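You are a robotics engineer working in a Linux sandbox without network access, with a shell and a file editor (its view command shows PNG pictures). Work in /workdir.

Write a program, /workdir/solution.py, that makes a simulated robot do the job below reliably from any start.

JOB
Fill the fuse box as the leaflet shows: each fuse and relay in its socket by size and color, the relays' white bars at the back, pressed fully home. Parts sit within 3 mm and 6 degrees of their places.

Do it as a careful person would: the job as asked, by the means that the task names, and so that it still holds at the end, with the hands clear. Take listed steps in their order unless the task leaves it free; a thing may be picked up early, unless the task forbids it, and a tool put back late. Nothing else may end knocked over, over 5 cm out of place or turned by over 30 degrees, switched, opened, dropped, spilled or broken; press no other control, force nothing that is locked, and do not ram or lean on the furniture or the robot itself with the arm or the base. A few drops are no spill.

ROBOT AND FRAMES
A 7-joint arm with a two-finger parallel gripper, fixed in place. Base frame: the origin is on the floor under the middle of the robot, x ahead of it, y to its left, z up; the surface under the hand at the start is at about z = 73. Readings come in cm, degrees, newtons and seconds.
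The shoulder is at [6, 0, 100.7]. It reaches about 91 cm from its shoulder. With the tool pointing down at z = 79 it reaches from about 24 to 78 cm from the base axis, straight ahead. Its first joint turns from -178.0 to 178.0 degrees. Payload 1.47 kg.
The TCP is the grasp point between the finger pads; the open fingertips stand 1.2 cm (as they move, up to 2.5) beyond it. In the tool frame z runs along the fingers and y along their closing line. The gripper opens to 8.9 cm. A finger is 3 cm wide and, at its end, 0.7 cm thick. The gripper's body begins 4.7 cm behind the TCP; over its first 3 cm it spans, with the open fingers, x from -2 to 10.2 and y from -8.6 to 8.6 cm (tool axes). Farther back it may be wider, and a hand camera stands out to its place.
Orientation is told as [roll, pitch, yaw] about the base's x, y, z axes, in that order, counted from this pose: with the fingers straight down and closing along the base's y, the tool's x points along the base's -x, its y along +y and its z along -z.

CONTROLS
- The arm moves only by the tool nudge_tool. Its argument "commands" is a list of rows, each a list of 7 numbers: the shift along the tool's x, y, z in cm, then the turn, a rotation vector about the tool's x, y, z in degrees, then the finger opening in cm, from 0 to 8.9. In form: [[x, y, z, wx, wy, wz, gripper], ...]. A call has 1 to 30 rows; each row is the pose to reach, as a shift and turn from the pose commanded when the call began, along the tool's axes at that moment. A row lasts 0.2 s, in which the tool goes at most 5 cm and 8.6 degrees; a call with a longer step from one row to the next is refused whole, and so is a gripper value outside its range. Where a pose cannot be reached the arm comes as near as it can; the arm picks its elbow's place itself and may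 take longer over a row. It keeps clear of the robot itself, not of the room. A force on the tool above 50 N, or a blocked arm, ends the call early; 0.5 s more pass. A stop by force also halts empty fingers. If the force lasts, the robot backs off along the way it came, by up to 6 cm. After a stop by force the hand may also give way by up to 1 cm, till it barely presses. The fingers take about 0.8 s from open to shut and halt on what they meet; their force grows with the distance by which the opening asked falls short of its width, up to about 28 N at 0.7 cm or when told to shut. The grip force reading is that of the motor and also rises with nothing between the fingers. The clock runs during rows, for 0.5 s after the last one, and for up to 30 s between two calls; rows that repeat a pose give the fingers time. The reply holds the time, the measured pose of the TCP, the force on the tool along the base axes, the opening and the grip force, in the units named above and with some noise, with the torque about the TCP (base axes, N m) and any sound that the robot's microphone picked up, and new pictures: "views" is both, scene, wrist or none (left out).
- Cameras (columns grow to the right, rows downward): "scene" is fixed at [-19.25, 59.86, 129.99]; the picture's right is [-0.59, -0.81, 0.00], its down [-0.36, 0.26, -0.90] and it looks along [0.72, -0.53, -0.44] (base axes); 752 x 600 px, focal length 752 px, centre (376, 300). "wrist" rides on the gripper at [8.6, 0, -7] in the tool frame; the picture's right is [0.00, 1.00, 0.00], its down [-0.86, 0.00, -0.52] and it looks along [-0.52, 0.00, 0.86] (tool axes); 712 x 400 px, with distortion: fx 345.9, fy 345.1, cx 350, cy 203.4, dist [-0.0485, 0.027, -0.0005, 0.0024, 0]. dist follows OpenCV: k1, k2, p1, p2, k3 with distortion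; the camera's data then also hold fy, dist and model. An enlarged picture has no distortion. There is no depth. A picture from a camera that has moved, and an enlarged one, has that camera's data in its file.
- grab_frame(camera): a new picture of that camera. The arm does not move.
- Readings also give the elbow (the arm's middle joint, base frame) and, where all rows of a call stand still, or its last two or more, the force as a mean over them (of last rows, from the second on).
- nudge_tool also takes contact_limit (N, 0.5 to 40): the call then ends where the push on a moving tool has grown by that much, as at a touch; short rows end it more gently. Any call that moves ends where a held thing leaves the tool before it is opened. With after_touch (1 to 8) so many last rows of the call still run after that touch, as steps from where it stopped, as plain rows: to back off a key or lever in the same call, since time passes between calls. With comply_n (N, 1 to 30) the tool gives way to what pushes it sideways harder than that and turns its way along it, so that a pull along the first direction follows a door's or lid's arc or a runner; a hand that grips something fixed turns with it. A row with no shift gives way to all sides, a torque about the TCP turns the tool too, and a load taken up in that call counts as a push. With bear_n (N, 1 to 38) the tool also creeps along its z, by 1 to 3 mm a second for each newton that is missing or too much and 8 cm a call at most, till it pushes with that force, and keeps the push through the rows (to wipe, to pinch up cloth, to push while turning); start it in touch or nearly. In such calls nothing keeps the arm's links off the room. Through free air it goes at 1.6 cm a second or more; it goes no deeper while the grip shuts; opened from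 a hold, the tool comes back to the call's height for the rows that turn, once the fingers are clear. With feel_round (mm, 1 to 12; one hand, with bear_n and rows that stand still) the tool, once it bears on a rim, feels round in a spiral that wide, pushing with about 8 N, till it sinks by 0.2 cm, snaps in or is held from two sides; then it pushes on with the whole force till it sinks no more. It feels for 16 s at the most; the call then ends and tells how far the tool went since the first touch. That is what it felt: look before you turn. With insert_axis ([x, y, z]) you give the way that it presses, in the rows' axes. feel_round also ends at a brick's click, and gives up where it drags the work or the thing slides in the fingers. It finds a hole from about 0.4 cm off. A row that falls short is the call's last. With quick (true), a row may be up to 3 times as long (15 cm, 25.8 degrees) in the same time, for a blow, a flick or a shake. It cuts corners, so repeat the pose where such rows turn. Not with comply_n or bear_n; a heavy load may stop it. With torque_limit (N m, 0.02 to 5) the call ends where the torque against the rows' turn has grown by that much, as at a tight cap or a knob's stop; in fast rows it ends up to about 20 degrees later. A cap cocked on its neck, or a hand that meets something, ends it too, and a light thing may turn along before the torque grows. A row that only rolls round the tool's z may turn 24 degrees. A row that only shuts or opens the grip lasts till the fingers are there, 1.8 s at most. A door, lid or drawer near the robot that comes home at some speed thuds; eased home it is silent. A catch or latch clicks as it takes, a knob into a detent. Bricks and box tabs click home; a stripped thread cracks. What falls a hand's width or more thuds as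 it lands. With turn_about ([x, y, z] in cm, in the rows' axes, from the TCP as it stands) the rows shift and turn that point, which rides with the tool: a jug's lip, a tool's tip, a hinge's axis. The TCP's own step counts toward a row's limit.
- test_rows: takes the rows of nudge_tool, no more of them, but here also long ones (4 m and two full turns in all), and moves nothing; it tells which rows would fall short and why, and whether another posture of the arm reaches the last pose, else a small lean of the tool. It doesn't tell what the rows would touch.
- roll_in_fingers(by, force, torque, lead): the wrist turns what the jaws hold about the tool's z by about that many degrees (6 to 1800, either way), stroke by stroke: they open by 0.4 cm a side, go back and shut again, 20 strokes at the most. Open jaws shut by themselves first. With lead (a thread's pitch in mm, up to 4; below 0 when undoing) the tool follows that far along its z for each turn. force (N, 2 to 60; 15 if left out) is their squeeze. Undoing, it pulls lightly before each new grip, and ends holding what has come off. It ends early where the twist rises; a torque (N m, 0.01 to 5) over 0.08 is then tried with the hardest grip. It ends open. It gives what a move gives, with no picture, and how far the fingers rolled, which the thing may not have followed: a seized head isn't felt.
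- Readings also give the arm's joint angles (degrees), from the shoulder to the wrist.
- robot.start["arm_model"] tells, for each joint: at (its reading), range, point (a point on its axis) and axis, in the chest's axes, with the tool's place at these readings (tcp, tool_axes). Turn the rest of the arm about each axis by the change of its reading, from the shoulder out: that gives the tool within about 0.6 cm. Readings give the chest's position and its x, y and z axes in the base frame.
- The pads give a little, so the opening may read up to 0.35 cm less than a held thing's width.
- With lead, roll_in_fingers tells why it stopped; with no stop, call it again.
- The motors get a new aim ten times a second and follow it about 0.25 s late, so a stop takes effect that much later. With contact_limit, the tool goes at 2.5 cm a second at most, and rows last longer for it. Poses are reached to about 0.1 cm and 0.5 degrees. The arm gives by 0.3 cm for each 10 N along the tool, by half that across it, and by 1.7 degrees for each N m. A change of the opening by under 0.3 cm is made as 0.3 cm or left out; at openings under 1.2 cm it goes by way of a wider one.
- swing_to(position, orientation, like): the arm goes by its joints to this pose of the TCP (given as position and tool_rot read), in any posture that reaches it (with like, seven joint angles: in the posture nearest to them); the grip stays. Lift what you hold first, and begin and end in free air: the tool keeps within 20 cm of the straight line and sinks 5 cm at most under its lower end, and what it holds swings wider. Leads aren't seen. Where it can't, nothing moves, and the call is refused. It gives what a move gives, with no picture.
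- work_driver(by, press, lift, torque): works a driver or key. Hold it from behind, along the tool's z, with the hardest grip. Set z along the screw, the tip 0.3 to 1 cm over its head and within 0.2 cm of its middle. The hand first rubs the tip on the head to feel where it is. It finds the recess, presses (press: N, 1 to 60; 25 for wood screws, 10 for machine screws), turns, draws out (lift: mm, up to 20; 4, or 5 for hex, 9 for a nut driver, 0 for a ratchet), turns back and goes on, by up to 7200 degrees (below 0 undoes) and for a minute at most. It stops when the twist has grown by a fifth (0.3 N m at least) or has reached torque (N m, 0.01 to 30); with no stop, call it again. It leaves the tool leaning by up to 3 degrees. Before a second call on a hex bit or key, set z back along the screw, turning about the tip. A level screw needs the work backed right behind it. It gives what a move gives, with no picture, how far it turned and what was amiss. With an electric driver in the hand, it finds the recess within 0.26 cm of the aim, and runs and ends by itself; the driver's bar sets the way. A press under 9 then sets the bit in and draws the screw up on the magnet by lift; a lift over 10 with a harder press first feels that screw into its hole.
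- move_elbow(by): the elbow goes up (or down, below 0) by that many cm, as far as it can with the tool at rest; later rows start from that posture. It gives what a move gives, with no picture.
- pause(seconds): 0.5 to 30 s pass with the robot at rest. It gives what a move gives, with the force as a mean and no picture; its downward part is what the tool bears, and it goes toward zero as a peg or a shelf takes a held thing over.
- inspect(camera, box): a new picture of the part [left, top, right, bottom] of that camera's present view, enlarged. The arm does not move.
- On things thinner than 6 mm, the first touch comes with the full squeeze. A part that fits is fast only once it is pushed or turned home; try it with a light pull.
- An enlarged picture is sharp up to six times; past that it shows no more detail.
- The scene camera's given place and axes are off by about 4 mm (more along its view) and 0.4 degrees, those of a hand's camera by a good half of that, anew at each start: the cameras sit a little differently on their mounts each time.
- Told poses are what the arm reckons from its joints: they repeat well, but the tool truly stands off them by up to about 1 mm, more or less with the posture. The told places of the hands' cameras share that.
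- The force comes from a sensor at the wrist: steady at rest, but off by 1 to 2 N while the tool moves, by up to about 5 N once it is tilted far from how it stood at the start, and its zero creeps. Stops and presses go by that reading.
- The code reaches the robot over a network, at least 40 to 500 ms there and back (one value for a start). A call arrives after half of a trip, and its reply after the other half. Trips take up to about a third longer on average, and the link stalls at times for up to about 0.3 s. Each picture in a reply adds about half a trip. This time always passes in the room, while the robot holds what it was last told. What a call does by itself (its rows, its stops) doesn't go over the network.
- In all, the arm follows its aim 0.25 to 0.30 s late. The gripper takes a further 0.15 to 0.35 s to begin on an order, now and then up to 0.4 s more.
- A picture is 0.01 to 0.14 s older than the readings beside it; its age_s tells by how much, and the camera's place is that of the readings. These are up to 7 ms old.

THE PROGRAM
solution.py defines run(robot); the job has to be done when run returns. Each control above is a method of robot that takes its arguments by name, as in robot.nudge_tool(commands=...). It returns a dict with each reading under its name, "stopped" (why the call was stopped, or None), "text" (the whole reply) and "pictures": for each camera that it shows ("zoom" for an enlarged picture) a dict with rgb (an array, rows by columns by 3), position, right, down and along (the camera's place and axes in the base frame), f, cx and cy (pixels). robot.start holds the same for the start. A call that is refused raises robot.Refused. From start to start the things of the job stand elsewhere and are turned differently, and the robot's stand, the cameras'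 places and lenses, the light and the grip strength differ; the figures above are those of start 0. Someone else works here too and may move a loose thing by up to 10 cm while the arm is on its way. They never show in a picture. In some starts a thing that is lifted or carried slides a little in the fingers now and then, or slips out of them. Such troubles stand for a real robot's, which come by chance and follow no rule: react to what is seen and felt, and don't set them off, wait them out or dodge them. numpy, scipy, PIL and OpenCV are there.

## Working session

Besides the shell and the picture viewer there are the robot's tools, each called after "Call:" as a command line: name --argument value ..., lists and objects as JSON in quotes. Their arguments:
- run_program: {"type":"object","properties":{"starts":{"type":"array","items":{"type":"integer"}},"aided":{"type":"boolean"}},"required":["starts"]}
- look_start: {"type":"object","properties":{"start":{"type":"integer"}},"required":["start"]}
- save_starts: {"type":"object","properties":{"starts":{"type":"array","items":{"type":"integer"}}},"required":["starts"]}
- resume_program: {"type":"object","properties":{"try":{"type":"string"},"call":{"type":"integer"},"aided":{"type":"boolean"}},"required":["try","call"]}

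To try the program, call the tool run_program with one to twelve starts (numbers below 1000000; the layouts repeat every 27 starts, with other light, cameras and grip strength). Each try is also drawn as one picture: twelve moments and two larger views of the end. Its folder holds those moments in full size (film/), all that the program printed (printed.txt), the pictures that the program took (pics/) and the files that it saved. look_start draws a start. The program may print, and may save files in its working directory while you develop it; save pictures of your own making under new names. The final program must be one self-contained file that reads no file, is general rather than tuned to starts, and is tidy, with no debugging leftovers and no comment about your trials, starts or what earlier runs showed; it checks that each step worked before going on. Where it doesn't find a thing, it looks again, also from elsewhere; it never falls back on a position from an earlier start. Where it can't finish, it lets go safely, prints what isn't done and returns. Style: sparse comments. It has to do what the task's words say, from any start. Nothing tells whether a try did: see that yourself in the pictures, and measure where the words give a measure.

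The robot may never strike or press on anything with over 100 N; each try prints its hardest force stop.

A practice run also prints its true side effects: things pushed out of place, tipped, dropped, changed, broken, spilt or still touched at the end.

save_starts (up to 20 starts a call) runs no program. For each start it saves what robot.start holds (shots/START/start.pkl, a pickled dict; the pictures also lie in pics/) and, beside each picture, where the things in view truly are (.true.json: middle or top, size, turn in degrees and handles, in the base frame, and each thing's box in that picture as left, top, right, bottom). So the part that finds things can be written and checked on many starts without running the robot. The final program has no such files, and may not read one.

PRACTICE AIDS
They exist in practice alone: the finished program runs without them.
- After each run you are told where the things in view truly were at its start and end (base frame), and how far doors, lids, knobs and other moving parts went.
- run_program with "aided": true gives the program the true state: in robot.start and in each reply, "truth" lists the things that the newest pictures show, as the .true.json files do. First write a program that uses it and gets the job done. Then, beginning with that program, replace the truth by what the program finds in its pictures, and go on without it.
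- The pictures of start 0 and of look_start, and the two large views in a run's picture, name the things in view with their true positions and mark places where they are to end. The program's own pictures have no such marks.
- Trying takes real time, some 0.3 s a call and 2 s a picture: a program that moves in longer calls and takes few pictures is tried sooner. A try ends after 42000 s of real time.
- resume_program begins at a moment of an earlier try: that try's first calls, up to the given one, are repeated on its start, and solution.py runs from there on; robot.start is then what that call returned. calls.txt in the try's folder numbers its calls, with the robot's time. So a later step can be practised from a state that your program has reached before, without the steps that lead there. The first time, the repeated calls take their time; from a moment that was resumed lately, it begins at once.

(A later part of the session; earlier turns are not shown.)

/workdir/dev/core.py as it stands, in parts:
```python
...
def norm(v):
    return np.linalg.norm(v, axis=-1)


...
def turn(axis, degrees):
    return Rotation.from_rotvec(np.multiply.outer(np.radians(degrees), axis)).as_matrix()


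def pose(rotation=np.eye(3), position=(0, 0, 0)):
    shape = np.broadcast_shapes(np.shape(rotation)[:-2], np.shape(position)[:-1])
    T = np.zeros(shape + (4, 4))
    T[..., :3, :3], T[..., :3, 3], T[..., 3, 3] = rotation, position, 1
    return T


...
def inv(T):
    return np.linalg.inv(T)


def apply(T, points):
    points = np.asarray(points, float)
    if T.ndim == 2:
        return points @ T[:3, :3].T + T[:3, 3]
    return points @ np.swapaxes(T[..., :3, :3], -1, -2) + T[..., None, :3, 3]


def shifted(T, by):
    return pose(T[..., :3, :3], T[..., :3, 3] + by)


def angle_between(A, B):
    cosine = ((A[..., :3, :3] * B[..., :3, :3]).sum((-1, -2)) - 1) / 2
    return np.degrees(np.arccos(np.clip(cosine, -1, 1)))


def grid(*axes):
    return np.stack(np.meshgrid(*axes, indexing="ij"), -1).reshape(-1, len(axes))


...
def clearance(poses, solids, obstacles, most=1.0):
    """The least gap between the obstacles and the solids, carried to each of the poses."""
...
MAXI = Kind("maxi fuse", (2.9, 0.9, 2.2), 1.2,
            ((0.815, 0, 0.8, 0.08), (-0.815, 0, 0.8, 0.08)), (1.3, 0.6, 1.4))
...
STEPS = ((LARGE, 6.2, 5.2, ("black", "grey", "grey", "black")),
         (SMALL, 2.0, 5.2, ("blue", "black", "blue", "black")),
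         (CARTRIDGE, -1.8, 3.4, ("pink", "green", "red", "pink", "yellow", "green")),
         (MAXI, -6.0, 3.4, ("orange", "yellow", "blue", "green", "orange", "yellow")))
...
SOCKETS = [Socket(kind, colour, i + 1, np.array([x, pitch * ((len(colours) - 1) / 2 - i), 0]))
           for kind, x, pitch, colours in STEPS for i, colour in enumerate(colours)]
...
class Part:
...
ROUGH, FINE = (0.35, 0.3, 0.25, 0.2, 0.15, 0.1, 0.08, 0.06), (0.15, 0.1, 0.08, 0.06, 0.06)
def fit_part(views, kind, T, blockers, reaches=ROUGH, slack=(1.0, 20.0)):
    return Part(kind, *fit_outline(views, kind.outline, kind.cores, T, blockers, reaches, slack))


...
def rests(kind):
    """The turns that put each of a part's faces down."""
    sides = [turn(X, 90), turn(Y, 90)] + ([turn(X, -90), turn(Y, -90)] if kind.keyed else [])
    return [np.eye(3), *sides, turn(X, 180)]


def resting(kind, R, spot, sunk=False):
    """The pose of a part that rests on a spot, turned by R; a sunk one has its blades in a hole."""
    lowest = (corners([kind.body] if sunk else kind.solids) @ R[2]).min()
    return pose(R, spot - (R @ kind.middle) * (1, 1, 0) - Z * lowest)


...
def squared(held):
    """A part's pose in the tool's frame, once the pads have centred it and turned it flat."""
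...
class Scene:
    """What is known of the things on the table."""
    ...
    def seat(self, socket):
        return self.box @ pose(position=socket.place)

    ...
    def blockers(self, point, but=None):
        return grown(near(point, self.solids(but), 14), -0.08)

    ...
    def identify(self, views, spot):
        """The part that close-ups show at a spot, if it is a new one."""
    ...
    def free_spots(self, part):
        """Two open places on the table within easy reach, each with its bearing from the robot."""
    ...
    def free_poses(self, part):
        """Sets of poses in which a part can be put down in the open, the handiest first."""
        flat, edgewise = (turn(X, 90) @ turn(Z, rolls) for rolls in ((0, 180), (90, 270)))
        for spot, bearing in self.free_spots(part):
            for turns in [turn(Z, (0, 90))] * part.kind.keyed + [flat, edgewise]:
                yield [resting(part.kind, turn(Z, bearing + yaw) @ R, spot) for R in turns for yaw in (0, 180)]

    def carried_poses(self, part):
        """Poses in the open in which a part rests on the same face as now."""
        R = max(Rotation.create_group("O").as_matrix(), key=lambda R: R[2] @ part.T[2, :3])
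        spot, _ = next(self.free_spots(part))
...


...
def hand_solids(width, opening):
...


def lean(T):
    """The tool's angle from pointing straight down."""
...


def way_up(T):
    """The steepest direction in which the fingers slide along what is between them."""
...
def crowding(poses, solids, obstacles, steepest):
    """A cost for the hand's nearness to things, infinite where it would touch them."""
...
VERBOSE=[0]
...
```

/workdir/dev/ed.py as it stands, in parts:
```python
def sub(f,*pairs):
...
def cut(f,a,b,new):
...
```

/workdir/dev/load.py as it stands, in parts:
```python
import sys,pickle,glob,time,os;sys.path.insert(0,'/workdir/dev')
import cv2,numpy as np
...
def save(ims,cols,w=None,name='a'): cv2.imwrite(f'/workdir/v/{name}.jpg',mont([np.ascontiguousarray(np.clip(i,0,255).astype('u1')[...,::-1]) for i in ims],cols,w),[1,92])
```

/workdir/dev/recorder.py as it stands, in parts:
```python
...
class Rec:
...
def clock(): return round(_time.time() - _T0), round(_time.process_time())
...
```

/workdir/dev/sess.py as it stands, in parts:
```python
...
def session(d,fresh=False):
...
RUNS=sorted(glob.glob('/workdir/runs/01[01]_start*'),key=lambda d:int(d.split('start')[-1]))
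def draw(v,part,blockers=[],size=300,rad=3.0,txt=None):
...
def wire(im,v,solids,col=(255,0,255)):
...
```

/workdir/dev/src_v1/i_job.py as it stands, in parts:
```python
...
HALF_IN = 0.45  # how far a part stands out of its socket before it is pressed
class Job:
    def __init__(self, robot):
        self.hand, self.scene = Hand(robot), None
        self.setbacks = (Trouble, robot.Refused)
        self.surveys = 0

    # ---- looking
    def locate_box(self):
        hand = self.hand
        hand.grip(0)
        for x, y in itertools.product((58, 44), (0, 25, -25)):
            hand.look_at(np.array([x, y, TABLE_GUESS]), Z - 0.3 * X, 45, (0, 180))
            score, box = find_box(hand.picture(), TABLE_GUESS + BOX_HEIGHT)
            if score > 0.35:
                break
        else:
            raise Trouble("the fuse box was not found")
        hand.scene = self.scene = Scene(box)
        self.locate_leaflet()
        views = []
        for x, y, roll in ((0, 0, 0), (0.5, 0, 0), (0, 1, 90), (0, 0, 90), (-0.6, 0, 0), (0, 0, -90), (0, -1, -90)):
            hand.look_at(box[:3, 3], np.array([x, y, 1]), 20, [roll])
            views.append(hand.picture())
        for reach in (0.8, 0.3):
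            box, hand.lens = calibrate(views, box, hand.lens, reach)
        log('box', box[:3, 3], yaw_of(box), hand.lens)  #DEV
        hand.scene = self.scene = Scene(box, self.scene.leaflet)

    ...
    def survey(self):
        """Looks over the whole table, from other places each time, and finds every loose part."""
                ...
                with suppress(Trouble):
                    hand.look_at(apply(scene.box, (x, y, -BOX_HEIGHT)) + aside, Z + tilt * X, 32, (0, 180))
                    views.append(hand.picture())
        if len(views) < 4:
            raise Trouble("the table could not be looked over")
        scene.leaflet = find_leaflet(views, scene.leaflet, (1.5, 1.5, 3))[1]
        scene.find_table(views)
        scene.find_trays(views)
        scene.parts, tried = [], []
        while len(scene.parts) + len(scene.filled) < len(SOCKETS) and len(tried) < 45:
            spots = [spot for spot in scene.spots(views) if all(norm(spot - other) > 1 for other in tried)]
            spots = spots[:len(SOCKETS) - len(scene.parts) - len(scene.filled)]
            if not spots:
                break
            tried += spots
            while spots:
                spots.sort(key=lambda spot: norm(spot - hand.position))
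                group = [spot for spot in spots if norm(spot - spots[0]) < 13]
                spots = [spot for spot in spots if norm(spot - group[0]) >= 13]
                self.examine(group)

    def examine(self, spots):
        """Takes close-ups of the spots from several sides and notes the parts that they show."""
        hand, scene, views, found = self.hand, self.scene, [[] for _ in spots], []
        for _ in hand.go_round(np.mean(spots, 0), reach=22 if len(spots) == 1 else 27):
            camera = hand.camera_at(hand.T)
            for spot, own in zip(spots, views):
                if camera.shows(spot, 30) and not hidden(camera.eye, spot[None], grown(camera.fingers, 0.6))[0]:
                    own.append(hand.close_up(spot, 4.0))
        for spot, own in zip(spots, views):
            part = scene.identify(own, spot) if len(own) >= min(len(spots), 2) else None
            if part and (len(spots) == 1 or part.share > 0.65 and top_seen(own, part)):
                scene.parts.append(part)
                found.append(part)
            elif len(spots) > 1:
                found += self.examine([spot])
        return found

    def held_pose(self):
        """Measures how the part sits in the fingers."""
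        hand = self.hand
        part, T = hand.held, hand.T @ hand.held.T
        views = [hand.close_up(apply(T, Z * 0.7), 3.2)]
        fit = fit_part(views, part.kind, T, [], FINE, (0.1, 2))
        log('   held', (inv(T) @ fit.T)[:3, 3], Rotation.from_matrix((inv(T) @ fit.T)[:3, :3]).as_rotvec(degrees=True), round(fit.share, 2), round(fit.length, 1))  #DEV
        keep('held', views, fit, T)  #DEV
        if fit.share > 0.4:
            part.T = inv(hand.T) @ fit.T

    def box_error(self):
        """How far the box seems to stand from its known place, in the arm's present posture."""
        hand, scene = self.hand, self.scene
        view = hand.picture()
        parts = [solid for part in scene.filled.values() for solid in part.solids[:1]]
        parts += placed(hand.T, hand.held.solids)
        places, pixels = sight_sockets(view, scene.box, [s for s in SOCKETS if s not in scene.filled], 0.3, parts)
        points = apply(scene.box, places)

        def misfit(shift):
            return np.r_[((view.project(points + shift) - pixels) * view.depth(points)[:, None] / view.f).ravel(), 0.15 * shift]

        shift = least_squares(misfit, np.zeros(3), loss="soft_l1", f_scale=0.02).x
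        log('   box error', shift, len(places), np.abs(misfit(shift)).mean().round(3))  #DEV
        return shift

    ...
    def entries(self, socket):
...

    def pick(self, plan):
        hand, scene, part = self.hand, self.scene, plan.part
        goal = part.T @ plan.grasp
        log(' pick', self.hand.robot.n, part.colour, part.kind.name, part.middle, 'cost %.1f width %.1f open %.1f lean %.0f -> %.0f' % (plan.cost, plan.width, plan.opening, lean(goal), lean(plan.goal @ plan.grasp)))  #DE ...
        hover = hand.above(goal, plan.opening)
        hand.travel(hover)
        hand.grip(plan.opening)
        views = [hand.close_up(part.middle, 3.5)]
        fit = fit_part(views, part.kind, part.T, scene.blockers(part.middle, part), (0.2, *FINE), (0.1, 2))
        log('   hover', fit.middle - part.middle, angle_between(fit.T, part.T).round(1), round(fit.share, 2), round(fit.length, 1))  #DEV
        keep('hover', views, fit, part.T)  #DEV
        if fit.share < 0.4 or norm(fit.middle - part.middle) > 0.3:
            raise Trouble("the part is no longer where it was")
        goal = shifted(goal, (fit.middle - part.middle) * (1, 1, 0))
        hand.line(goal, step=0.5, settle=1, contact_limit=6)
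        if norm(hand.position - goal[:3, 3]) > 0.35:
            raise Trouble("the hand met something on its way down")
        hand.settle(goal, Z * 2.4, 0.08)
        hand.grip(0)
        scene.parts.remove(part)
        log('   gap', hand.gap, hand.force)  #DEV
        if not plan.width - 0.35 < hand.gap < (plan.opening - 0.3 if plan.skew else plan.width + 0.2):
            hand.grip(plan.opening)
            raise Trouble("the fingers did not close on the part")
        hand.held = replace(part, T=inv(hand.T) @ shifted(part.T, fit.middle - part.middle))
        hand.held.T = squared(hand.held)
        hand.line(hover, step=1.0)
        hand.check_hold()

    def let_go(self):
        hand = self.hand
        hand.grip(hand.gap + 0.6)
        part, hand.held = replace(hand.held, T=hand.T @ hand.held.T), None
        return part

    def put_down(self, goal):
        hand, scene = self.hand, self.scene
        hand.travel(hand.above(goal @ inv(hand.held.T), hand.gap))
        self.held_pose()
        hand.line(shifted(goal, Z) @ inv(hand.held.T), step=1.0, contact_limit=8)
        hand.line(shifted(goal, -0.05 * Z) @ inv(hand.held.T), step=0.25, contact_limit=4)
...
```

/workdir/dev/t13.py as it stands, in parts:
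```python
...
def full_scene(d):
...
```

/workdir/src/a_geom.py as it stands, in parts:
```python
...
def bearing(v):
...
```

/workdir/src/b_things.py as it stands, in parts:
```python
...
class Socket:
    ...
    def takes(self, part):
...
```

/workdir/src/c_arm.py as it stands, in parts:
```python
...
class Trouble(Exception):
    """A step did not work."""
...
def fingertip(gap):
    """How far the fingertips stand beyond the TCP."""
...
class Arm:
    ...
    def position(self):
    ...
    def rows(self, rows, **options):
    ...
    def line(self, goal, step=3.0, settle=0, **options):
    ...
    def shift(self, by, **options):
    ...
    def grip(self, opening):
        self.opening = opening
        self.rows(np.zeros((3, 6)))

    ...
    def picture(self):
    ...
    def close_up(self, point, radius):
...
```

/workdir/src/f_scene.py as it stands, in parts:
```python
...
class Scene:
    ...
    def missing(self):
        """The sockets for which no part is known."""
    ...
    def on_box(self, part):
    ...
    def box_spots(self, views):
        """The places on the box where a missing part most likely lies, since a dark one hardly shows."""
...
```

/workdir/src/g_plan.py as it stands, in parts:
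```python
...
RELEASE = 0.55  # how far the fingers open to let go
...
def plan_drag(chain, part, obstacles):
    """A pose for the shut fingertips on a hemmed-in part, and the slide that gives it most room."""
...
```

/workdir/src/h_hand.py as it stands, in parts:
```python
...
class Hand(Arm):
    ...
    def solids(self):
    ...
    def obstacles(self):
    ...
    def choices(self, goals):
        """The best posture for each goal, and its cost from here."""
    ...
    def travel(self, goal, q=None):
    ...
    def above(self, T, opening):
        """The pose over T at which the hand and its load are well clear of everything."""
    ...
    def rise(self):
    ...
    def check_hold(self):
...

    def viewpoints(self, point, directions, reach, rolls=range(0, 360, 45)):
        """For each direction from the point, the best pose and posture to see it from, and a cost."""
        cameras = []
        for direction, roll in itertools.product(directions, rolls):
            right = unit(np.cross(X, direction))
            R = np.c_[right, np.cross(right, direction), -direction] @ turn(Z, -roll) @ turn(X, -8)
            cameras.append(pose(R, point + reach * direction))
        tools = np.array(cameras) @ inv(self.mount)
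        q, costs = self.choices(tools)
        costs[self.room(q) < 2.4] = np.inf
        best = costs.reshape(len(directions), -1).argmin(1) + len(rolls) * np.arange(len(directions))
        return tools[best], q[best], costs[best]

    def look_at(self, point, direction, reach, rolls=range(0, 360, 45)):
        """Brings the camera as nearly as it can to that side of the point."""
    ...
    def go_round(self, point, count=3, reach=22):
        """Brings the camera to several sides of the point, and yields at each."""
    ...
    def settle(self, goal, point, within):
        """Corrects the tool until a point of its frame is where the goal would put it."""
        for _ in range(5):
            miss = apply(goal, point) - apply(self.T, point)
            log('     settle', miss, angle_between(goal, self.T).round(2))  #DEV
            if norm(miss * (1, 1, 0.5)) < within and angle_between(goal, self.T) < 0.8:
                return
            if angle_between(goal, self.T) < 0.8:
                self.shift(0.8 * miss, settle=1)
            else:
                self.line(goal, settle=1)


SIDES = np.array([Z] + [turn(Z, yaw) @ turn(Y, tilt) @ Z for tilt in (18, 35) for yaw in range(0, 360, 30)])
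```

```bash
cd /workdir/dev && cat > /tmp/e2.py <<'E'
import sys;sys.path.insert(0,'/workdir/dev')
from ed import *
sub('i_job.py','''        self.setbacks = (Trouble, robot.Refused)
        self.surveys = 0
''','''        self.setbacks = (Trouble, robot.Refused, ValueError)
        self.home, self.surveys = self.hand.T, 0
''','''        for x, y, roll in ((0, 0, 0), (0.5, 0, 0), (0, 1, 90), (0, 0, 90), (-0.6, 0, 0), (0, 0, -90), (0, -1, -90)):
            hand.look_at(box[:3, 3], np.array([x, y, 1]), 20, [roll])
''','''        for aside, x, y, roll in ((-13, 0.2, 0, 0), (0, 0.5, 0, 0), (13, 0.2, 0, 0), (0, 0, 1, 90),
                                  (0, -0.7, 0, 0), (0, 0, -1, -90)):
            hand.look_at(apply(box, aside * Y), np.array([x, y, 1]), 24 if aside else 20, [roll])
''','''        scene.parts, tried = [], []
        while len(scene.parts) + len(scene.filled) < len(SOCKETS) and len(tried) < 45:
            spots = [spot for spot in scene.spots(views) if all(norm(spot - other) > 1 for other in tried)]
            spots = spots[:len(SOCKETS) - len(scene.parts) - len(scene.filled)]
            if not spots:
''','''        known, scene.parts, tried = scene.parts, [], []
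        spots = scene.spots(views)
        scene.parts = [part for part in known if any(norm((spot - part.middle)[:2]) < 1.3 for spot in spots)]
        log(' survey', hand.robot.n, len(known), len(scene.parts), len(spots), [T[:2, 3] for T in scene.trays])  #DEV
        while scene.missing() and len(tried) < 45:
            spots = [spot for spot in scene.spots(views) if all(norm(spot - other) > 1 for other in tried)]
            spots = spots[:len(scene.missing())]
            if not spots:
''','''                self.examine(group)
''','''                self.examine(group)
        if scene.missing():
            for spot in scene.box_spots(self.box_views()):
                if scene.missing():
                    self.examine([spot])

    def box_views(self):
        return [self.hand.picture() for _ in self.hand.go_round(self.scene.box[:3, 3], reach=25)]
''','scene.identify(own, spot) if','scene.identify(own, spot, len(spots) == 1) if','part.share > 0.65 and top_seen','part.share > 0.72 and top_seen')
cut('i_job.py','    def held_pose(','    def box_error(','''    def held_pose(self):
        """Measures how the part sits in the fingers."""
        hand, part = self.hand, self.hand.held
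        views = [hand.close_up(apply(hand.T @ part.T, Z * 0.7), 3.4)]
        fit = fit_part(views, part.kind, hand.T @ part.T, [], FINE, (0.1, 2))
        first = fit  #DEV
        if fit.share < 0.75:
            slides = [pose(turn(Y, angle), part.middle + (x, 0, z)) @ pose(position=-part.middle)
                      for x, z, angle in grid((-0.5, 0, 0.5), (-0.5, 0, 0.5, 1), (-16, 0, 16))]
            slid = max((fit_part(views, part.kind, hand.T @ slide @ part.T, [], ROUGH, (0.3, 6)) for slide in slides),
                       key=lambda fit: fit.evidence)
            if slid.share > max(fit.share + 0.12, 0.65):
                fit = slid
        log('   held', (inv(hand.T @ part.T) @ fit.T)[:3, 3], Rotation.from_matrix((inv(hand.T @ part.T) @ fit.T)[:3, :3]).as_rotvec(degrees=True), round(fit.share, 2), round(fit.length, 1), 'SLID %.2f' % first.share if fit is not first else '')  #DEV
        keep('held', views, fit, hand.T @ part.T)  #DEV
        if fit.share > 0.45:
            part.T = inv(hand.T) @ fit.T

''')
cut('i_job.py','    def pick(',None,'''    def pick(self, plan):
        hand, scene, part = self.hand, self.scene, plan.part
        goal = part.T @ plan.grasp
        log(' pick', self.hand.robot.n, part.colour, part.kind.name, part.middle, 'cost %.1f width %.1f open %.1f skew %d lean %.0f -> %.0f' % (plan.cost, plan.width, plan.opening, plan.skew, lean(goal), lean(plan.goal @ plan.grasp)))  #DEV
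        hover = hand.above(goal, plan.opening)
        hand.travel(hover)
        hand.grip(plan.opening)
        scene.parts.remove(part)
        views = [hand.close_up(part.middle, 3.5)]
        fit = fit_part(views, part.kind, part.T, scene.blockers(part.middle), (0.2, *FINE), (0.1, 2))
        log('   hover', fit.middle - part.middle, angle_between(fit.T, part.T).round(1), round(fit.share, 2), round(fit.length, 1))  #DEV
        keep('hover', views, fit, part.T)  #DEV
        if fit.length < 2:
            fit = part
        elif fit.share < 0.45 or norm(fit.middle - part.middle) > 0.3:
            raise Trouble("the part is no longer where it was")
        goal = shifted(goal, (fit.middle - part.middle) * (1, 1, 0))
        hand.line(goal, step=0.5, settle=1, contact_limit=6)
        if norm(hand.position - goal[:3, 3]) > 0.35:
            log('   stop', hand.position - goal[:3, 3], hand.force)  #DEV
            raise Trouble("the hand met something on its way down")
        hand.settle(goal, Z * 2.4, 0.08)
        hand.grip(0)
        log('   gap', hand.gap, hand.force)  #DEV
        if not plan.width - 0.35 < hand.gap < (plan.opening - 0.3 if plan.skew else plan.width + 0.2):
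            hand.grip(plan.opening)
            raise Trouble("the fingers did not close on the part")
        hand.held = replace(part, T=inv(hand.T) @ shifted(part.T, fit.middle - part.middle))
        hand.held.T = squared(hand.held)
        hand.line(hover, step=1.0)
        hand.check_hold()

    def put_down(self, goal):
        hand = self.hand
        hand.travel(hand.above(goal @ inv(hand.held.T), hand.gap))
        self.held_pose()
        hand.line(shifted(goal, -0.05 * Z) @ inv(hand.held.T), step=0.4, contact_limit=5)
        hand.check_hold()
        part = hand.let_go()
        self.find_again(part)

    def find_again(self, part):
        """Withdraws from a part that has been moved, and sees how it lies now."""
        self.scene.parts.append(part)
        self.hand.rise()
        self.hand.grip(0)
        self.scene.parts.remove(part)
        if not self.examine([part.middle]):
            raise Trouble("the part is not where it was put")

    def drag(self, part):
        """Slides a part into the open under the shut fingertips."""
        hand = self.hand
        tool, slide = plan_drag(hand.chain, part, self.scene.obstacles(part))
        log(' drag', hand.robot.n, part.middle, slide)  #DEV
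        hand.grip(0)
        hand.travel(hand.above(tool, 0))
        hand.line(shifted(tool, -0.5 * Z), step=0.25, contact_limit=6)
        log('   on it', hand.position - tool[:3, 3], hand.force)  #DEV
        hand.shift(-0.12 * Z)
        log('   on it', hand.position - tool[:3, 3], hand.force)  #DEV
        hand.shift(slide, step=0.4, contact_limit=14)
        log('   dragged', hand.position - tool[:3, 3], hand.force)  #DEV
        self.scene.parts.remove(part)
        self.find_again(replace(part, T=shifted(part.T, (hand.position - tool[:3, 3]) * (1, 1, 0))))

    def lay_ready(self, part, socket):
        """Moves a part to a free place, turned so that it can be taken to its socket."""
        scene, fallback = self.scene, None
        for goals in scene.free_poses(part):
            plan = self.plan(part, goals)
            fallback = fallback or plan
            if plan and self.plan(replace(part, T=plan.goal), self.entries(socket), part):
                break
        else:
            plan = fallback
        if not plan or plan.cost > 9:
            plan = self.plan(part, scene.carried_poses(part), skews=range(-30, 31, 15)) or plan
        if not plan:
            return self.drag(part)
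        self.pick(plan)
        self.put_down(plan.goal)

    def insert(self, socket, entry):
        """Puts the held part's blades into the socket and lets go."""
        hand, scene, tips = self.hand, self.scene, -Z * socket.kind.pin

        def tool_at(height):
            return shifted(entry, error + Z * (height + socket.kind.pin - HALF_IN)) @ inv(hand.held.T)

        def depth():
            return scene.box[2, 3] - apply(hand.T @ hand.held.T, tips)[2]

        def tell(what):  #DEV
            E = inv(shifted(scene.seat(socket), error)) @ hand.T @ hand.held.T  #DEV
            log('   ' + what, hand.robot.n, apply(E, tips), Rotation.from_matrix(entry[:3, :3].T @ (hand.T @ hand.held.T)[:3, :3]).as_rotvec(degrees=True), hand.force, hand.stopped, hand.heard)  #DEV

        error = np.zeros(3)
        hand.travel(hand.above(tool_at(0), hand.gap))
        error = self.box_error()
        for _ in range(3):
            self.held_pose()
            if clearance((entry @ inv(hand.held.T))[None], hand_solids(hand.gap, hand.gap), scene.obstacles())[0] < -0.15:
                raise Trouble("the part has slid in the fingers")
            hand.line(tool_at(0.3), step=0.5, settle=1, contact_limit=8)
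            hand.check_hold()
            self.held_pose()
            hand.settle(tool_at(0.2), apply(hand.held.T, tips), 0.035)
            tell('over')  #DEV
            hand.shift(-Z * (0.2 + socket.kind.pin - HALF_IN), step=0.12, contact_limit=5)
            hand.check_hold()
            tell('down')  #DEV
            if depth() < 0.35:
                hand.rows(np.zeros((3, 6)), bear_n=10, feel_round=3, insert_axis=(-hand.T[2, :3]).tolist())
                hand.check_hold()
                tell('felt')  #DEV
            if depth() > 0.35:
                scene.filled[socket] = replace(hand.let_go(), T=entry)
                return hand.rise()
            hand.shift(1.5 * Z, step=0.5)
            hand.check_hold()
        raise Trouble("the blades did not find the socket")

    def press(self, socket):
        """Presses a part home with the shut fingertips, and feels how high it stands."""
        hand, scene, part = self.hand, self.scene, self.scene.filled[socket]

        def proud():
            return hand.position[2] - tool[2, 3]

        hand.grip(0)
        top = Z * (socket.kind.size[2] + fingertip(0))
        tools = scene.seat(socket) @ pose(turn(Z, (0, 90, 180, 270)) @ turn(Y, 180), top)
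        costs = hand.choices(tools)[1] + crowding(tools, hand.solids(), scene.obstacles(part), 90)
        tool = tools[(costs + (0, 1, 0, 1)).argmin()]
        hand.travel(shifted(tool, 3 * Z))
        hand.line(shifted(tool, 1.4 * Z), settle=1)
        hand.settle(shifted(tool, 1.4 * Z), Z * 2.4, 0.08)
        hand.line(shifted(tool, -0.6 * Z), step=0.25, contact_limit=5)
        log('   touch', hand.position - tool[:3, 3], hand.force)  #DEV
        if -0.25 < proud() < 0.9:
            hand.shift(-Z * (proud() + 1.2), step=0.2, contact_limit=30)
            log('   push', hand.robot.n, hand.position - tool[:3, 3], hand.force, hand.heard, hand.stopped)  #DEV
            for _ in range(3):
                if proud() > 0.17:
                    hand.rows(np.zeros((10, 6)), bear_n=38, comply_n=3)
                    log('   press', hand.robot.n, hand.position - tool[:3, 3], hand.force, hand.heard, hand.stopped)  #DEV
        home = abs(proud()) < 0.25
        hand.shift(3.5 * Z, step=1.0)
        if not home:
            del scene.filled[socket]
            raise Trouble("the part did not go home")
        part.T = pose(part.T[:3, :3], scene.seat(socket)[:3, 3])

    def free_hand(self):
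        """Lays down what the hand holds, in the open if it can get there, and withdraws."""
        hand = self.hand
        with suppress(*self.setbacks):
            hand.rise()
            if hand.held:
                spot = next(self.scene.free_spots(None))
                R = turn(Z, bearing(spot) - bearing(hand.position)) @ (hand.T @ hand.held.T)[:3, :3]
                self.put_down(resting(hand.held.kind, R, spot))
        with suppress(*self.setbacks):
            if hand.held:
                hand.shift(Z * (self.scene.table - hand.position[2]), step=0.5, contact_limit=6)
                hand.let_go()
            hand.shift(5 * way_up(hand.T))

    # ---- the steps

    def fill(self, socket):
        for _ in range(5):
            parts = [part for part in self.scene.parts if socket.takes(part)]
            parts = [part for part in parts if self.scene.on_box(part)] or parts
            if not parts:
                raise Trouble("no such part was found")
            plans = [plan for part in parts if (plan := self.plan(part, self.entries(socket)))]
            plan = min(plans, key=lambda plan: plan.cost, default=None)
            if plan and plan.cost < 11:
                self.pick(plan)
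                self.insert(socket, plan.goal)
                return self.press(socket)
            self.lay_ready(parts[-1], socket)
        raise Trouble("the part could not be turned the right way")

    def attempt(self, step, socket):
        """Does a step; after a setback, frees the hand and looks everything over again."""
        log('SOCKET', socket, 'call', self.hand.robot.n, 'time', clock())  #DEV
        state(self)  #DEV
        try:
            step(socket)
        except self.setbacks as trouble:
            print(f"{socket}: {trouble}")
            log('TROUBLE', self.hand.robot.n, trouble, trace(trouble))  #DEV
            self.free_hand()
            with suppress(*self.setbacks):
                self.survey()

    def doubtful(self):
        """The filled sockets whose parts don't show at their seats."""
        scene, views = self.scene, self.box_views()
        for socket, part in list(scene.filled.items()):
            seated = pose(part.T[:3, :3], scene.seat(socket)[:3, 3])
            fit = fit_part(views, part.kind, seated, scene.blockers(part.middle, part), ROUGH, (0.3, 2))
            log('  check', socket, fit.T[:3, 3] - seated[:3, 3], angle_between(fit.T, seated).round(1), round(fit.share, 2), round(fit.length))  #DEV
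            if fit.share < 0.5 or norm(fit.T[:3, 3] - seated[:3, 3]) > 0.25 or part.T[2, 3] > seated[2, 3] + 0.1:
                yield socket

    def work(self):
        for _ in range(3):
            with suppress(*self.setbacks):
                self.locate_box()
                self.survey()
                break
        else:
            raise Trouble("the fuse box, its leaflet and the table could not be made out")
        tries = dict.fromkeys(SOCKETS, 0)
        for _ in range(3):
            for socket in SOCKETS:
                while socket not in self.scene.filled and tries[socket] < 7:
                    tries[socket] += 1
                    self.attempt(self.fill, socket)
            filled = len(self.scene.filled)
            for socket in self.doubtful():
                self.attempt(self.press, socket)
            if len(self.scene.filled) == filled:
                return


def run(robot):
    robot = Rec(robot)  #DEV
    job = Job(robot)
    try:
        job.work()
    except job.setbacks as trouble:
        print(f"Stopped: {trouble}")
    job.free_hand()
    with suppress(*job.setbacks):
        job.hand.travel(job.home)
    empty = [str(socket) for socket in SOCKETS if not job.scene or socket not in job.scene.filled]
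    print("Not done: " + ", ".join(empty) if empty else "Every socket is filled.")
''')
sub('h_hand.py','''    def viewpoints(''','''    def let_go(self):
        self.grip(self.gap + RELEASE)
        part, self.held = replace(self.held, T=self.T @ self.held.T), None
        return part

    def viewpoints(''','''                self.line(goal, settle=1)
''','''                self.line(goal, settle=1)
            self.check_hold()
''')
sub('c_arm.py','''        self.opening = opening
        self.rows(np.zeros((3, 6)))''','''        if opening != self.opening:
            self.opening = opening
            self.rows(np.zeros((3, 6)))''')
open('/workdir/dev/recorder.py','a').write('''def trace(e):
    import traceback
    return '' if isinstance(e, Trouble) else traceback.format_exc()
class suppress(suppress):
    def __exit__(s, t, e, tb):
        if e is not None: log('  SUPPRESSED', repr(e), trace(e))
        return super().__exit__(t, e, tb)
_STATE = []
def state(job):
    if not _STATE: _STATE.append(open('state.pkl', 'wb'))
    s = job.scene
    _pk.dump((job.hand.robot.n, s.box, s.leaflet, s.trays, np.packbits(s.top), s.white, job.hand.lens, job.surveys, [(p.kind.name, p.T, p.colour) for p in s.parts], [(SOCKETS.index(k), p.T) for k, p in s.filled.items()]), _STATE[0]); _STATE[0].flush()
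def restore(job, st):
    KS = {k.name: k for k, *_ in STEPS}
    s = job.scene = job.hand.scene = Scene(st[1], st[2]); s.trays, s.white, job.hand.lens, job.surveys = st[3], st[5], st[6], st[7]
    s.top = np.unpackbits(st[4])[:s.raster[..., 0].size].reshape(s.raster.shape[:2])
    s.parts = [Part(KS[k], T, 1, 1, c) for k, T, c in st[8]]
    s.filled = {SOCKETS[i]: Part(SOCKETS[i].kind, T, 1, 1, SOCKETS[i].colour) for i, T in st[9]}
''')
E
python /tmp/e2.py && cat > build.sh <<'E'
#!/bin/bash
# build.sh: concatenates src into dev/core.py (offline) and solution.py (with recorder)
cd /workdir; cat src/*.py dev/recorder.py "$@" > solution.py
(cat src/*.py dev/recorder.py; echo; echo 'VERBOSE=[0]
def log(*a):
    if VERBOSE[0]: print(*a)
def keep(*a): pass') > dev/core.py
python -m pyflakes solution.py 2>/dev/null | head
E
./build.sh; cat > t17.py <<'E'
from t13 import *
d=[r for r in RUNS if r.endswith('start14')][0]
sc,chain=full_scene(d)
p=min(sc.parts,key=lambda p:norm(p.middle-(66,-23,74)));t=time.time()
T,s=plan_drag(chain,p,sc.obstacles(p));print(T,s,time.time()-t)
print(list(sc.free_spots(p)),[str(s) for s in sc.missing()],len(rests(MAXI,True)))
for d in RUNS:
    sc,_=full_scene(d);print(d[-7:],sc.box[:2,3],[s[:2] for s in sc.free_spots(None)],min(clearance(p.T[None],[p.kind.body],sc.obstacles(p))[0] for p in sc.parts).round(2))
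E
python t17.py
```

```text
[[  1.    -0.    -0.    66.06]
 [ -0.    -1.     0.   -22.82]
 [ -0.     0.    -1.    76.83]
 [  0.     0.     0.     1.  ]] [-0.75 -1.3   0.  ] 0.10497641563415527
[array([ 43.52, -15.03,  72.97]), array([43.39, 22.47, 72.97])] ['cartridge fuse 4 (pink)', 'maxi fuse 3 (blue)', 'maxi fuse 4 (green)', 'maxi fuse 5 (orange)', 'maxi fuse 6 (yellow)'] 1536
_start0 [59.49 -0.03] [array([ 39.55, -21.59]), array([ 33.58, -32.11])] -0.1
_start1 [64.48  0.03] [array([ 44.49, -10.99]), array([42.94, 29.51])] -0.32
_start2 [59.48 -0.04] [array([34.9 , 30.91]), array([ 39.5 , -11.08])] -0.06
_start3 [64.46 -5.09] [array([ 44.46, -11.6 ]), array([44.45, 10.9 ])] -0.22
_start4 [59.51  0.01] [array([35.02, 29.51]), array([ 39.51, -15.49])] -0.19
_start5 [64.5  -5.04] [array([ 44.52, -11.59]), array([38.43, 27.4 ])] -0.27
_start6 [59.48  4.99] [array([ 39.54, -19.56]), array([39.47,  8.94])] -0.65
_start7 [64.49 -0.02] [array([ 44.45, -10.95]), array([43.06, 17.56])] -0.2
start11 [64.46 -0.  ] [array([ 44.48, -11.04]), array([44.45,  8.46])] -0.24
start14 [69.5  -9.94] [array([ 43.52, -15.03]), array([43.39, 22.47])] -0.04
start16 [64.47 10.  ] [array([44.47, 11.01]), array([39.98, 23.02])] -0.28
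start18 [69.47 -0.13] [array([47.97, -0.58]), array([ 47.94, -12.58])] -0.13
start19 [59.53 -0.01] [array([ 39.54, -23.02]), array([33.52, 30.98])] -0.09
start26 [59.5  -5.03] [array([ 39.47, -23.5 ]), array([33.55, 32.01])] -0.64
```

```bash
cd /workdir/dev && cat > t17.py <<'E'
from t13 import *
ims=[]
for d in RUNS:
    sc,_=full_scene(d)
    for p in sc.parts:
        O=sc.obstacles(p);g=[clearance(p.T[None],[p.kind.body],[o])[0] for o in O];i=np.argmin(g)
        if g[i]<-.25:
            print(d[-7:],p.kind.name,p.middle,p.T[2,:3],i,round(g[i],2),O[i][1])
            s=session(d);W=[v for v in s.views if isinstance(v.tag,tuple) and norm(p.middle-v.tag[1]['centre'])<1.2][:2]
            for v in W: v.rgb=wire(v.rgb.copy(),v,[O[i]]);ims.append(draw(v,p,size=260,rad=4))
save(ims,4)
E
python t17.py
```

```text
_start1 cartridge fuse [44.06 17.82 73.49] [ 0.05  1.   -0.02] 0 -0.25 [125. 200.  25.]
_start1 large relay [ 45.36 -37.13  74.13] [-1.    0.01  0.  ] 0 -0.32 [125. 200.  25.]
_start5 cartridge fuse [67.31 42.54 73.44] [ 0.02  1.   -0.05] 0 -0.27 [125. 200.  25.]
_start6 small relay [ 72.27 -35.73  73.3 ] [ 0.09 -0.99 -0.13] 0 -0.65 [125. 200.  25.]
start16 large relay [ 72.54 -32.63  74.16] [-1.   -0.01  0.02] 0 -0.28 [125. 200.  25.]
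start26 large relay [61.66  9.49 74.16] [ 0.96  0.15 -0.22] 0 -0.64 [125. 200.  25.]
```

View /workdir/v/a.jpg

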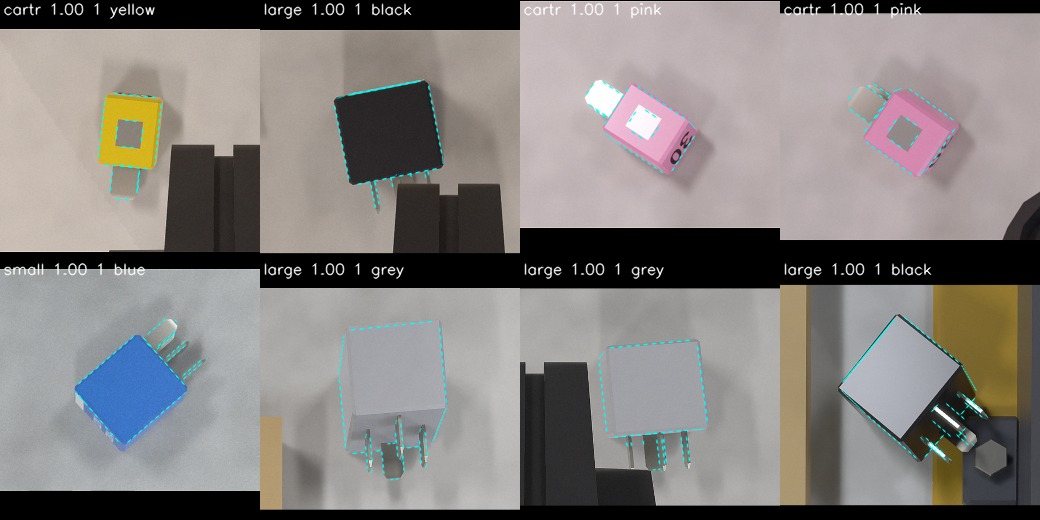

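Call:
run_program --starts '[14,26,6,1]' --aided true

```text
start 14: the program ran to its end; ended at 113 s after 80 calls; force stops 0; side effects: none; picture: runs/014_start14/film.png
truly, at the start (base frame, cm): black large relay middle [62.9, -47.2, 75.5], turned 180.0 degrees; grey large relay middle [68.5, -44.3, 75.5], turned 90.0 degrees; grey large relay middle [68.5, 18.5, 75.5], turned 180.0 degrees; black large relay middle [74.1, 12.7, 75.5], turned 180.0 degrees; blue small relay middle [80.0, -25.2, 73.8], turned 91.0 degrees; black small relay middle [51.6, 13.9, 73.8], turned -9.0 degrees; blue small relay middle [80.1, -41.5, 73.8], turned 132.0 degrees; black small relay middle [80.8, 21.0, 73.8], turned 5.0 degrees; pink cartridge fuse middle [74.1, -38.5, 75.3], turned 180.0 degrees; green cartridge fuse middle [80.3, 29.1, 73.6], turned -13.0 degrees; red cartridge fuse middle [58.9, 35.7, 73.6], turned 53.0 degrees; pink cartridge fuse middle [71.0, 32.9, 73.6], turned -145.0 degrees; yellow cartridge fuse middle [46.8, -2.1, 73.6], turned -17.0 degrees; green cartridge fuse middle [68.5, 12.7, 75.3], turned -90.0 degrees; orange maxi fuse middle [62.9, -41.4, 75.3], turned -90.0 degrees; yellow maxi fuse middle [65.5, -22.9, 73.9], turned 90.0 degrees
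truly, at the end (base frame, cm): black large relay middle [62.9, -47.2, 75.5], turned 180.0 degrees; grey large relay middle [68.5, -44.3, 75.5], turned 90.0 degrees; grey large relay middle [68.5, 18.5, 75.5], turned 180.0 degrees; black large relay middle [74.1, 12.7, 75.5], turned 180.0 degrees; blue small relay middle [80.0, -25.2, 73.8], turned 91.0 degrees; black small relay middle [51.6, 13.9, 73.8], turned -9.0 degrees; blue small relay middle [80.1, -41.5, 73.8], turned 132.0 degrees; black small relay middle [80.8, 21.0, 73.8], turned 5.0 degrees; pink cartridge fuse middle [74.1, -38.5, 75.3], turned 180.0 degrees; green cartridge fuse middle [80.3, 29.1, 73.6], turned -13.0 degrees; red cartridge fuse middle [58.9, 35.7, 73.6], turned 53.0 degrees; pink cartridge fuse middle [71.0, 32.9, 73.6], turned -145.0 degrees; yellow cartridge fuse middle [46.8, -2.1, 73.6], turned -17.0 degrees; green cartridge fuse middle [68.5, 12.7, 75.3], turned -90.0 degrees; orange maxi fuse middle [62.9, -41.4, 75.3], turned -90.0 degrees; yellow maxi fuse middle [65.5, -22.9, 73.9], turned 90.0 degrees
Stopped: the fuse box, its leaflet and the table could not be made out
Not done: large relay 1 (black), large relay 2 (grey), large relay 3 (grey), large relay 4 (black), small relay 1 (blue), small relay 2 (black), small relay 3 (blue), small relay 4 (black), cartridge fuse 1 (pink), cartridge fuse 2 (green), cartridge fuse 3 (red), cartridge fuse 4 (pink), cartridge fuse 5 (yellow), cartridge fuse 6 (green), maxi fuse 1 (orange), maxi fuse 2 (yellow), maxi fuse 3 (blue), maxi fuse 4 (green), maxi fuse 5 (orange), maxi fuse 6 (yellow)

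start 26: the program ran to its end; ended at 2128 s after 1281 calls; force stops 4, the hardest at 52 N; side effects: none; picture: runs/014_start26/film.png
truly, at the start (base frame, cm): black large relay middle [41.0, -35.6, 74.4], turned -70.0 degrees; grey large relay middle [63.1, -54.3, 74.4], turned -170.0 degrees; grey large relay middle [58.5, 23.5, 75.5], turned 180.0 degrees; black large relay middle [61.1, 9.2, 74.9], turned 84.0 degrees; blue small relay middle [79.9, -31.8, 73.8], turned -85.0 degrees; black small relay middle [52.9, 26.4, 75.5], turned 90.0 degrees; blue small relay middle [71.0, -47.9, 73.8], turned 179.0 degrees; black small relay middle [70.1, 20.2, 73.8], turned 152.0 degrees; pink cartridge fuse middle [74.4, -36.0, 73.6], turned 93.0 degrees; green cartridge fuse middle [75.1, 27.6, 73.6], turned -162.0 degrees; red cartridge fuse middle [35.8, 20.0, 73.6], turned 53.0 degrees; pink cartridge fuse middle [58.5, 29.3, 75.3], turned 90.0 degrees; yellow cartridge fuse middle [41.9, 0.8, 73.6], turned 113.0 degrees; green cartridge fuse middle [52.0, 10.6, 73.6], turned -141.0 degrees; orange maxi fuse middle [46.4, -34.1, 73.4], turned -22.0 degrees; yellow maxi fuse middle [58.5, -27.7, 75.3], turned -90.0 degrees
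truly, at the end (base frame, cm): black large relay middle [65.7, 2.8, 78.0], turned 180.0 degrees; grey large relay middle [65.7, -7.6, 78.0], turned -180.0 degrees; grey large relay middle [65.7, -2.4, 78.0], turned -180.0 degrees; black large relay middle [65.7, -12.8, 78.0], turned -180.0 degrees; blue small relay middle [61.5, -7.6, 77.9], turned 179.0 degrees; black small relay middle [61.5, -2.4, 78.0], turned 179.0 degrees; blue small relay middle [61.5, 2.8, 78.0], turned 179.0 degrees; black small relay middle [61.5, -12.8, 77.9], turned -179.0 degrees; pink cartridge fuse middle [57.7, -6.7, 77.8], turned -179.0 degrees; green cartridge fuse middle [57.7, 0.1, 77.8], turned 180.0 degrees; red cartridge fuse middle [57.7, -3.3, 77.7], turned -180.0 degrees; pink cartridge fuse middle [57.7, 3.5, 77.7], turned -180.0 degrees; yellow cartridge fuse middle [57.7, -10.1, 77.8], turned 180.0 degrees; green cartridge fuse middle [57.7, -13.5, 77.8], turned -180.0 degrees; orange maxi fuse middle [53.5, -10.1, 77.7], turned 180.0 degrees; yellow maxi fuse middle [53.5, 0.1, 77.7], turned 180.0 degrees
small relay 1 (blue): the part slipped out of the fingers
small relay 3 (blue): the fingers did not close on the part
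cartridge fuse 2 (green): the part slipped out of the fingers
cartridge fuse 4 (pink): the part slipped out of the fingers
Every socket is filled.

start 6: the program ran to its end; ended at 2231 s after 1278 calls; force stops 0; side effects: none; picture: runs/014_start6/film.png
truly, at the start (base frame, cm): black large relay middle [44.9, -38.6, 74.4], turned 51.0 degrees; grey large relay middle [54.3, -39.3, 74.4], turned 171.0 degrees; grey large relay middle [58.5, 33.5, 75.5], turned 180.0 degrees; black large relay middle [64.1, 27.7, 75.5], turned 180.0 degrees; blue small relay middle [77.5, -19.4, 73.8], turned 126.0 degrees; black small relay middle [40.0, 20.7, 73.8], turned -66.0 degrees; blue small relay middle [72.4, -36.1, 73.8], turned -139.0 degrees; black small relay middle [64.1, 33.5, 75.5], turned 90.0 degrees; pink cartridge fuse middle [64.0, -29.5, 75.3], turned 4.0 degrees; green cartridge fuse middle [70.6, 43.8, 73.6], turned 146.0 degrees; red cartridge fuse middle [45.9, 36.0, 73.6], turned -50.0 degrees; pink cartridge fuse middle [58.5, 39.3, 75.3], turned 90.0 degrees; yellow cartridge fuse middle [55.4, 17.6, 74.1], turned -97.0 degrees; green cartridge fuse middle [58.8, 21.3, 73.6], turned -105.0 degrees; orange maxi fuse middle [44.6, -30.6, 73.4], turned -40.0 degrees; yellow maxi fuse middle [59.6, -10.8, 73.4], turned 73.0 degrees
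truly, at the end (base frame, cm): black large relay middle [65.7, -2.8, 78.0], turned 180.0 degrees; grey large relay middle [65.7, 2.4, 78.0], turned 180.0 degrees; grey large relay middle [65.7, 7.6, 78.0], turned -180.0 degrees; black large relay middle [65.7, 12.8, 78.0], turned 180.0 degrees; blue small relay middle [61.5, 12.8, 78.0], turned -180.0 degrees; black small relay middle [61.5, -2.8, 78.0], turned -179.0 degrees; blue small relay middle [61.5, 2.4, 78.0], turned -180.0 degrees; black small relay middle [61.5, 7.6, 78.0], turned 180.0 degrees; pink cartridge fuse middle [57.7, 13.5, 77.8], turned 0.0 degrees; green cartridge fuse middle [57.7, 10.1, 77.7], turned 180.0 degrees; red cartridge fuse middle [57.7, 6.7, 77.8], turned 180.0 degrees; pink cartridge fuse middle [57.7, 3.3, 77.7], turned 0.0 degrees; yellow cartridge fuse middle [57.7, -0.1, 77.8], turned 180.0 degrees; green cartridge fuse middle [57.7, -3.5, 77.7], turned 180.0 degrees; orange maxi fuse middle [53.5, 13.5, 77.7], turned 0.0 degrees; yellow maxi fuse middle [53.5, 10.1, 77.7], turned 180.0 degrees
maxi fuse 2 (yellow): the fingers did not close on the part
Every socket is filled.

start 1: the program ran to its end; ended at 1935 s after 1077 calls; force stops 6, the hardest at 62 N; side effects: none; picture: runs/014_start1/film.png
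truly, at the start (base frame, cm): black large relay middle [44.9, -37.3, 74.4], turned -169.0 degrees; grey large relay middle [67.5, -42.9, 74.4], turned 140.0 degrees; grey large relay middle [63.5, 28.5, 75.5], turned -180.0 degrees; black large relay middle [73.8, 15.9, 74.4], turned -174.0 degrees; blue small relay middle [69.1, -22.7, 75.5], turned 180.0 degrees; black small relay middle [57.9, 31.4, 75.5], turned 90.0 degrees; blue small relay middle [69.1, -34.3, 75.5], turned -90.0 degrees; black small relay middle [86.1, 25.0, 73.8], turned 61.0 degrees; pink cartridge fuse middle [75.1, -27.7, 73.6], turned -33.0 degrees; green cartridge fuse middle [82.5, 31.8, 73.6], turned -146.0 degrees; red cartridge fuse middle [57.9, 37.2, 75.3], turned -90.0 degrees; pink cartridge fuse middle [63.5, 34.3, 75.3], turned 90.0 degrees; yellow cartridge fuse middle [43.7, 17.8, 73.6], turned 84.0 degrees; green cartridge fuse middle [51.8, 4.5, 73.6], turned -40.0 degrees; orange maxi fuse middle [46.9, -30.8, 73.4], turned -77.0 degrees; yellow maxi fuse middle [63.5, -22.7, 75.3], turned -90.0 degrees
truly, at the end (base frame, cm): black large relay middle [70.7, 7.8, 78.0], turned -180.0 degrees; grey large relay middle [70.7, -2.6, 78.0], turned -180.0 degrees; grey large relay middle [70.7, 2.6, 78.0], turned 180.0 degrees; black large relay middle [70.7, -7.8, 78.0], turned -180.0 degrees; blue small relay middle [66.5, 7.8, 77.9], turned 180.0 degrees; black small relay middle [66.5, 2.6, 78.0], turned -180.0 degrees; blue small relay middle [66.5, -2.6, 78.0], turned -180.0 degrees; black small relay middle [66.5, -7.8, 78.0], turned -180.0 degrees; pink cartridge fuse middle [62.7, -1.7, 77.8], turned 180.0 degrees; green cartridge fuse middle [62.7, -8.5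, 77.8], turned 180.0 degrees; red cartridge fuse middle [62.7, 1.7, 77.7], turned -180.0 degrees; pink cartridge fuse middle [62.7, 8.5, 77.8], turned 179.0 degrees; yellow cartridge fuse middle [62.7, -5.1, 77.7], turned 180.0 degrees; green cartridge fuse middle [62.7, 5.1, 77.7], turned 180.0 degrees; orange maxi fuse middle [58.5, -5.1, 77.7], turned -180.0 degrees; yellow maxi fuse middle [58.5, 5.1, 77.7], turned 180.0 degrees
cartridge fuse 4 (pink): the fingers did not close on the part
Every socket is filled.
```

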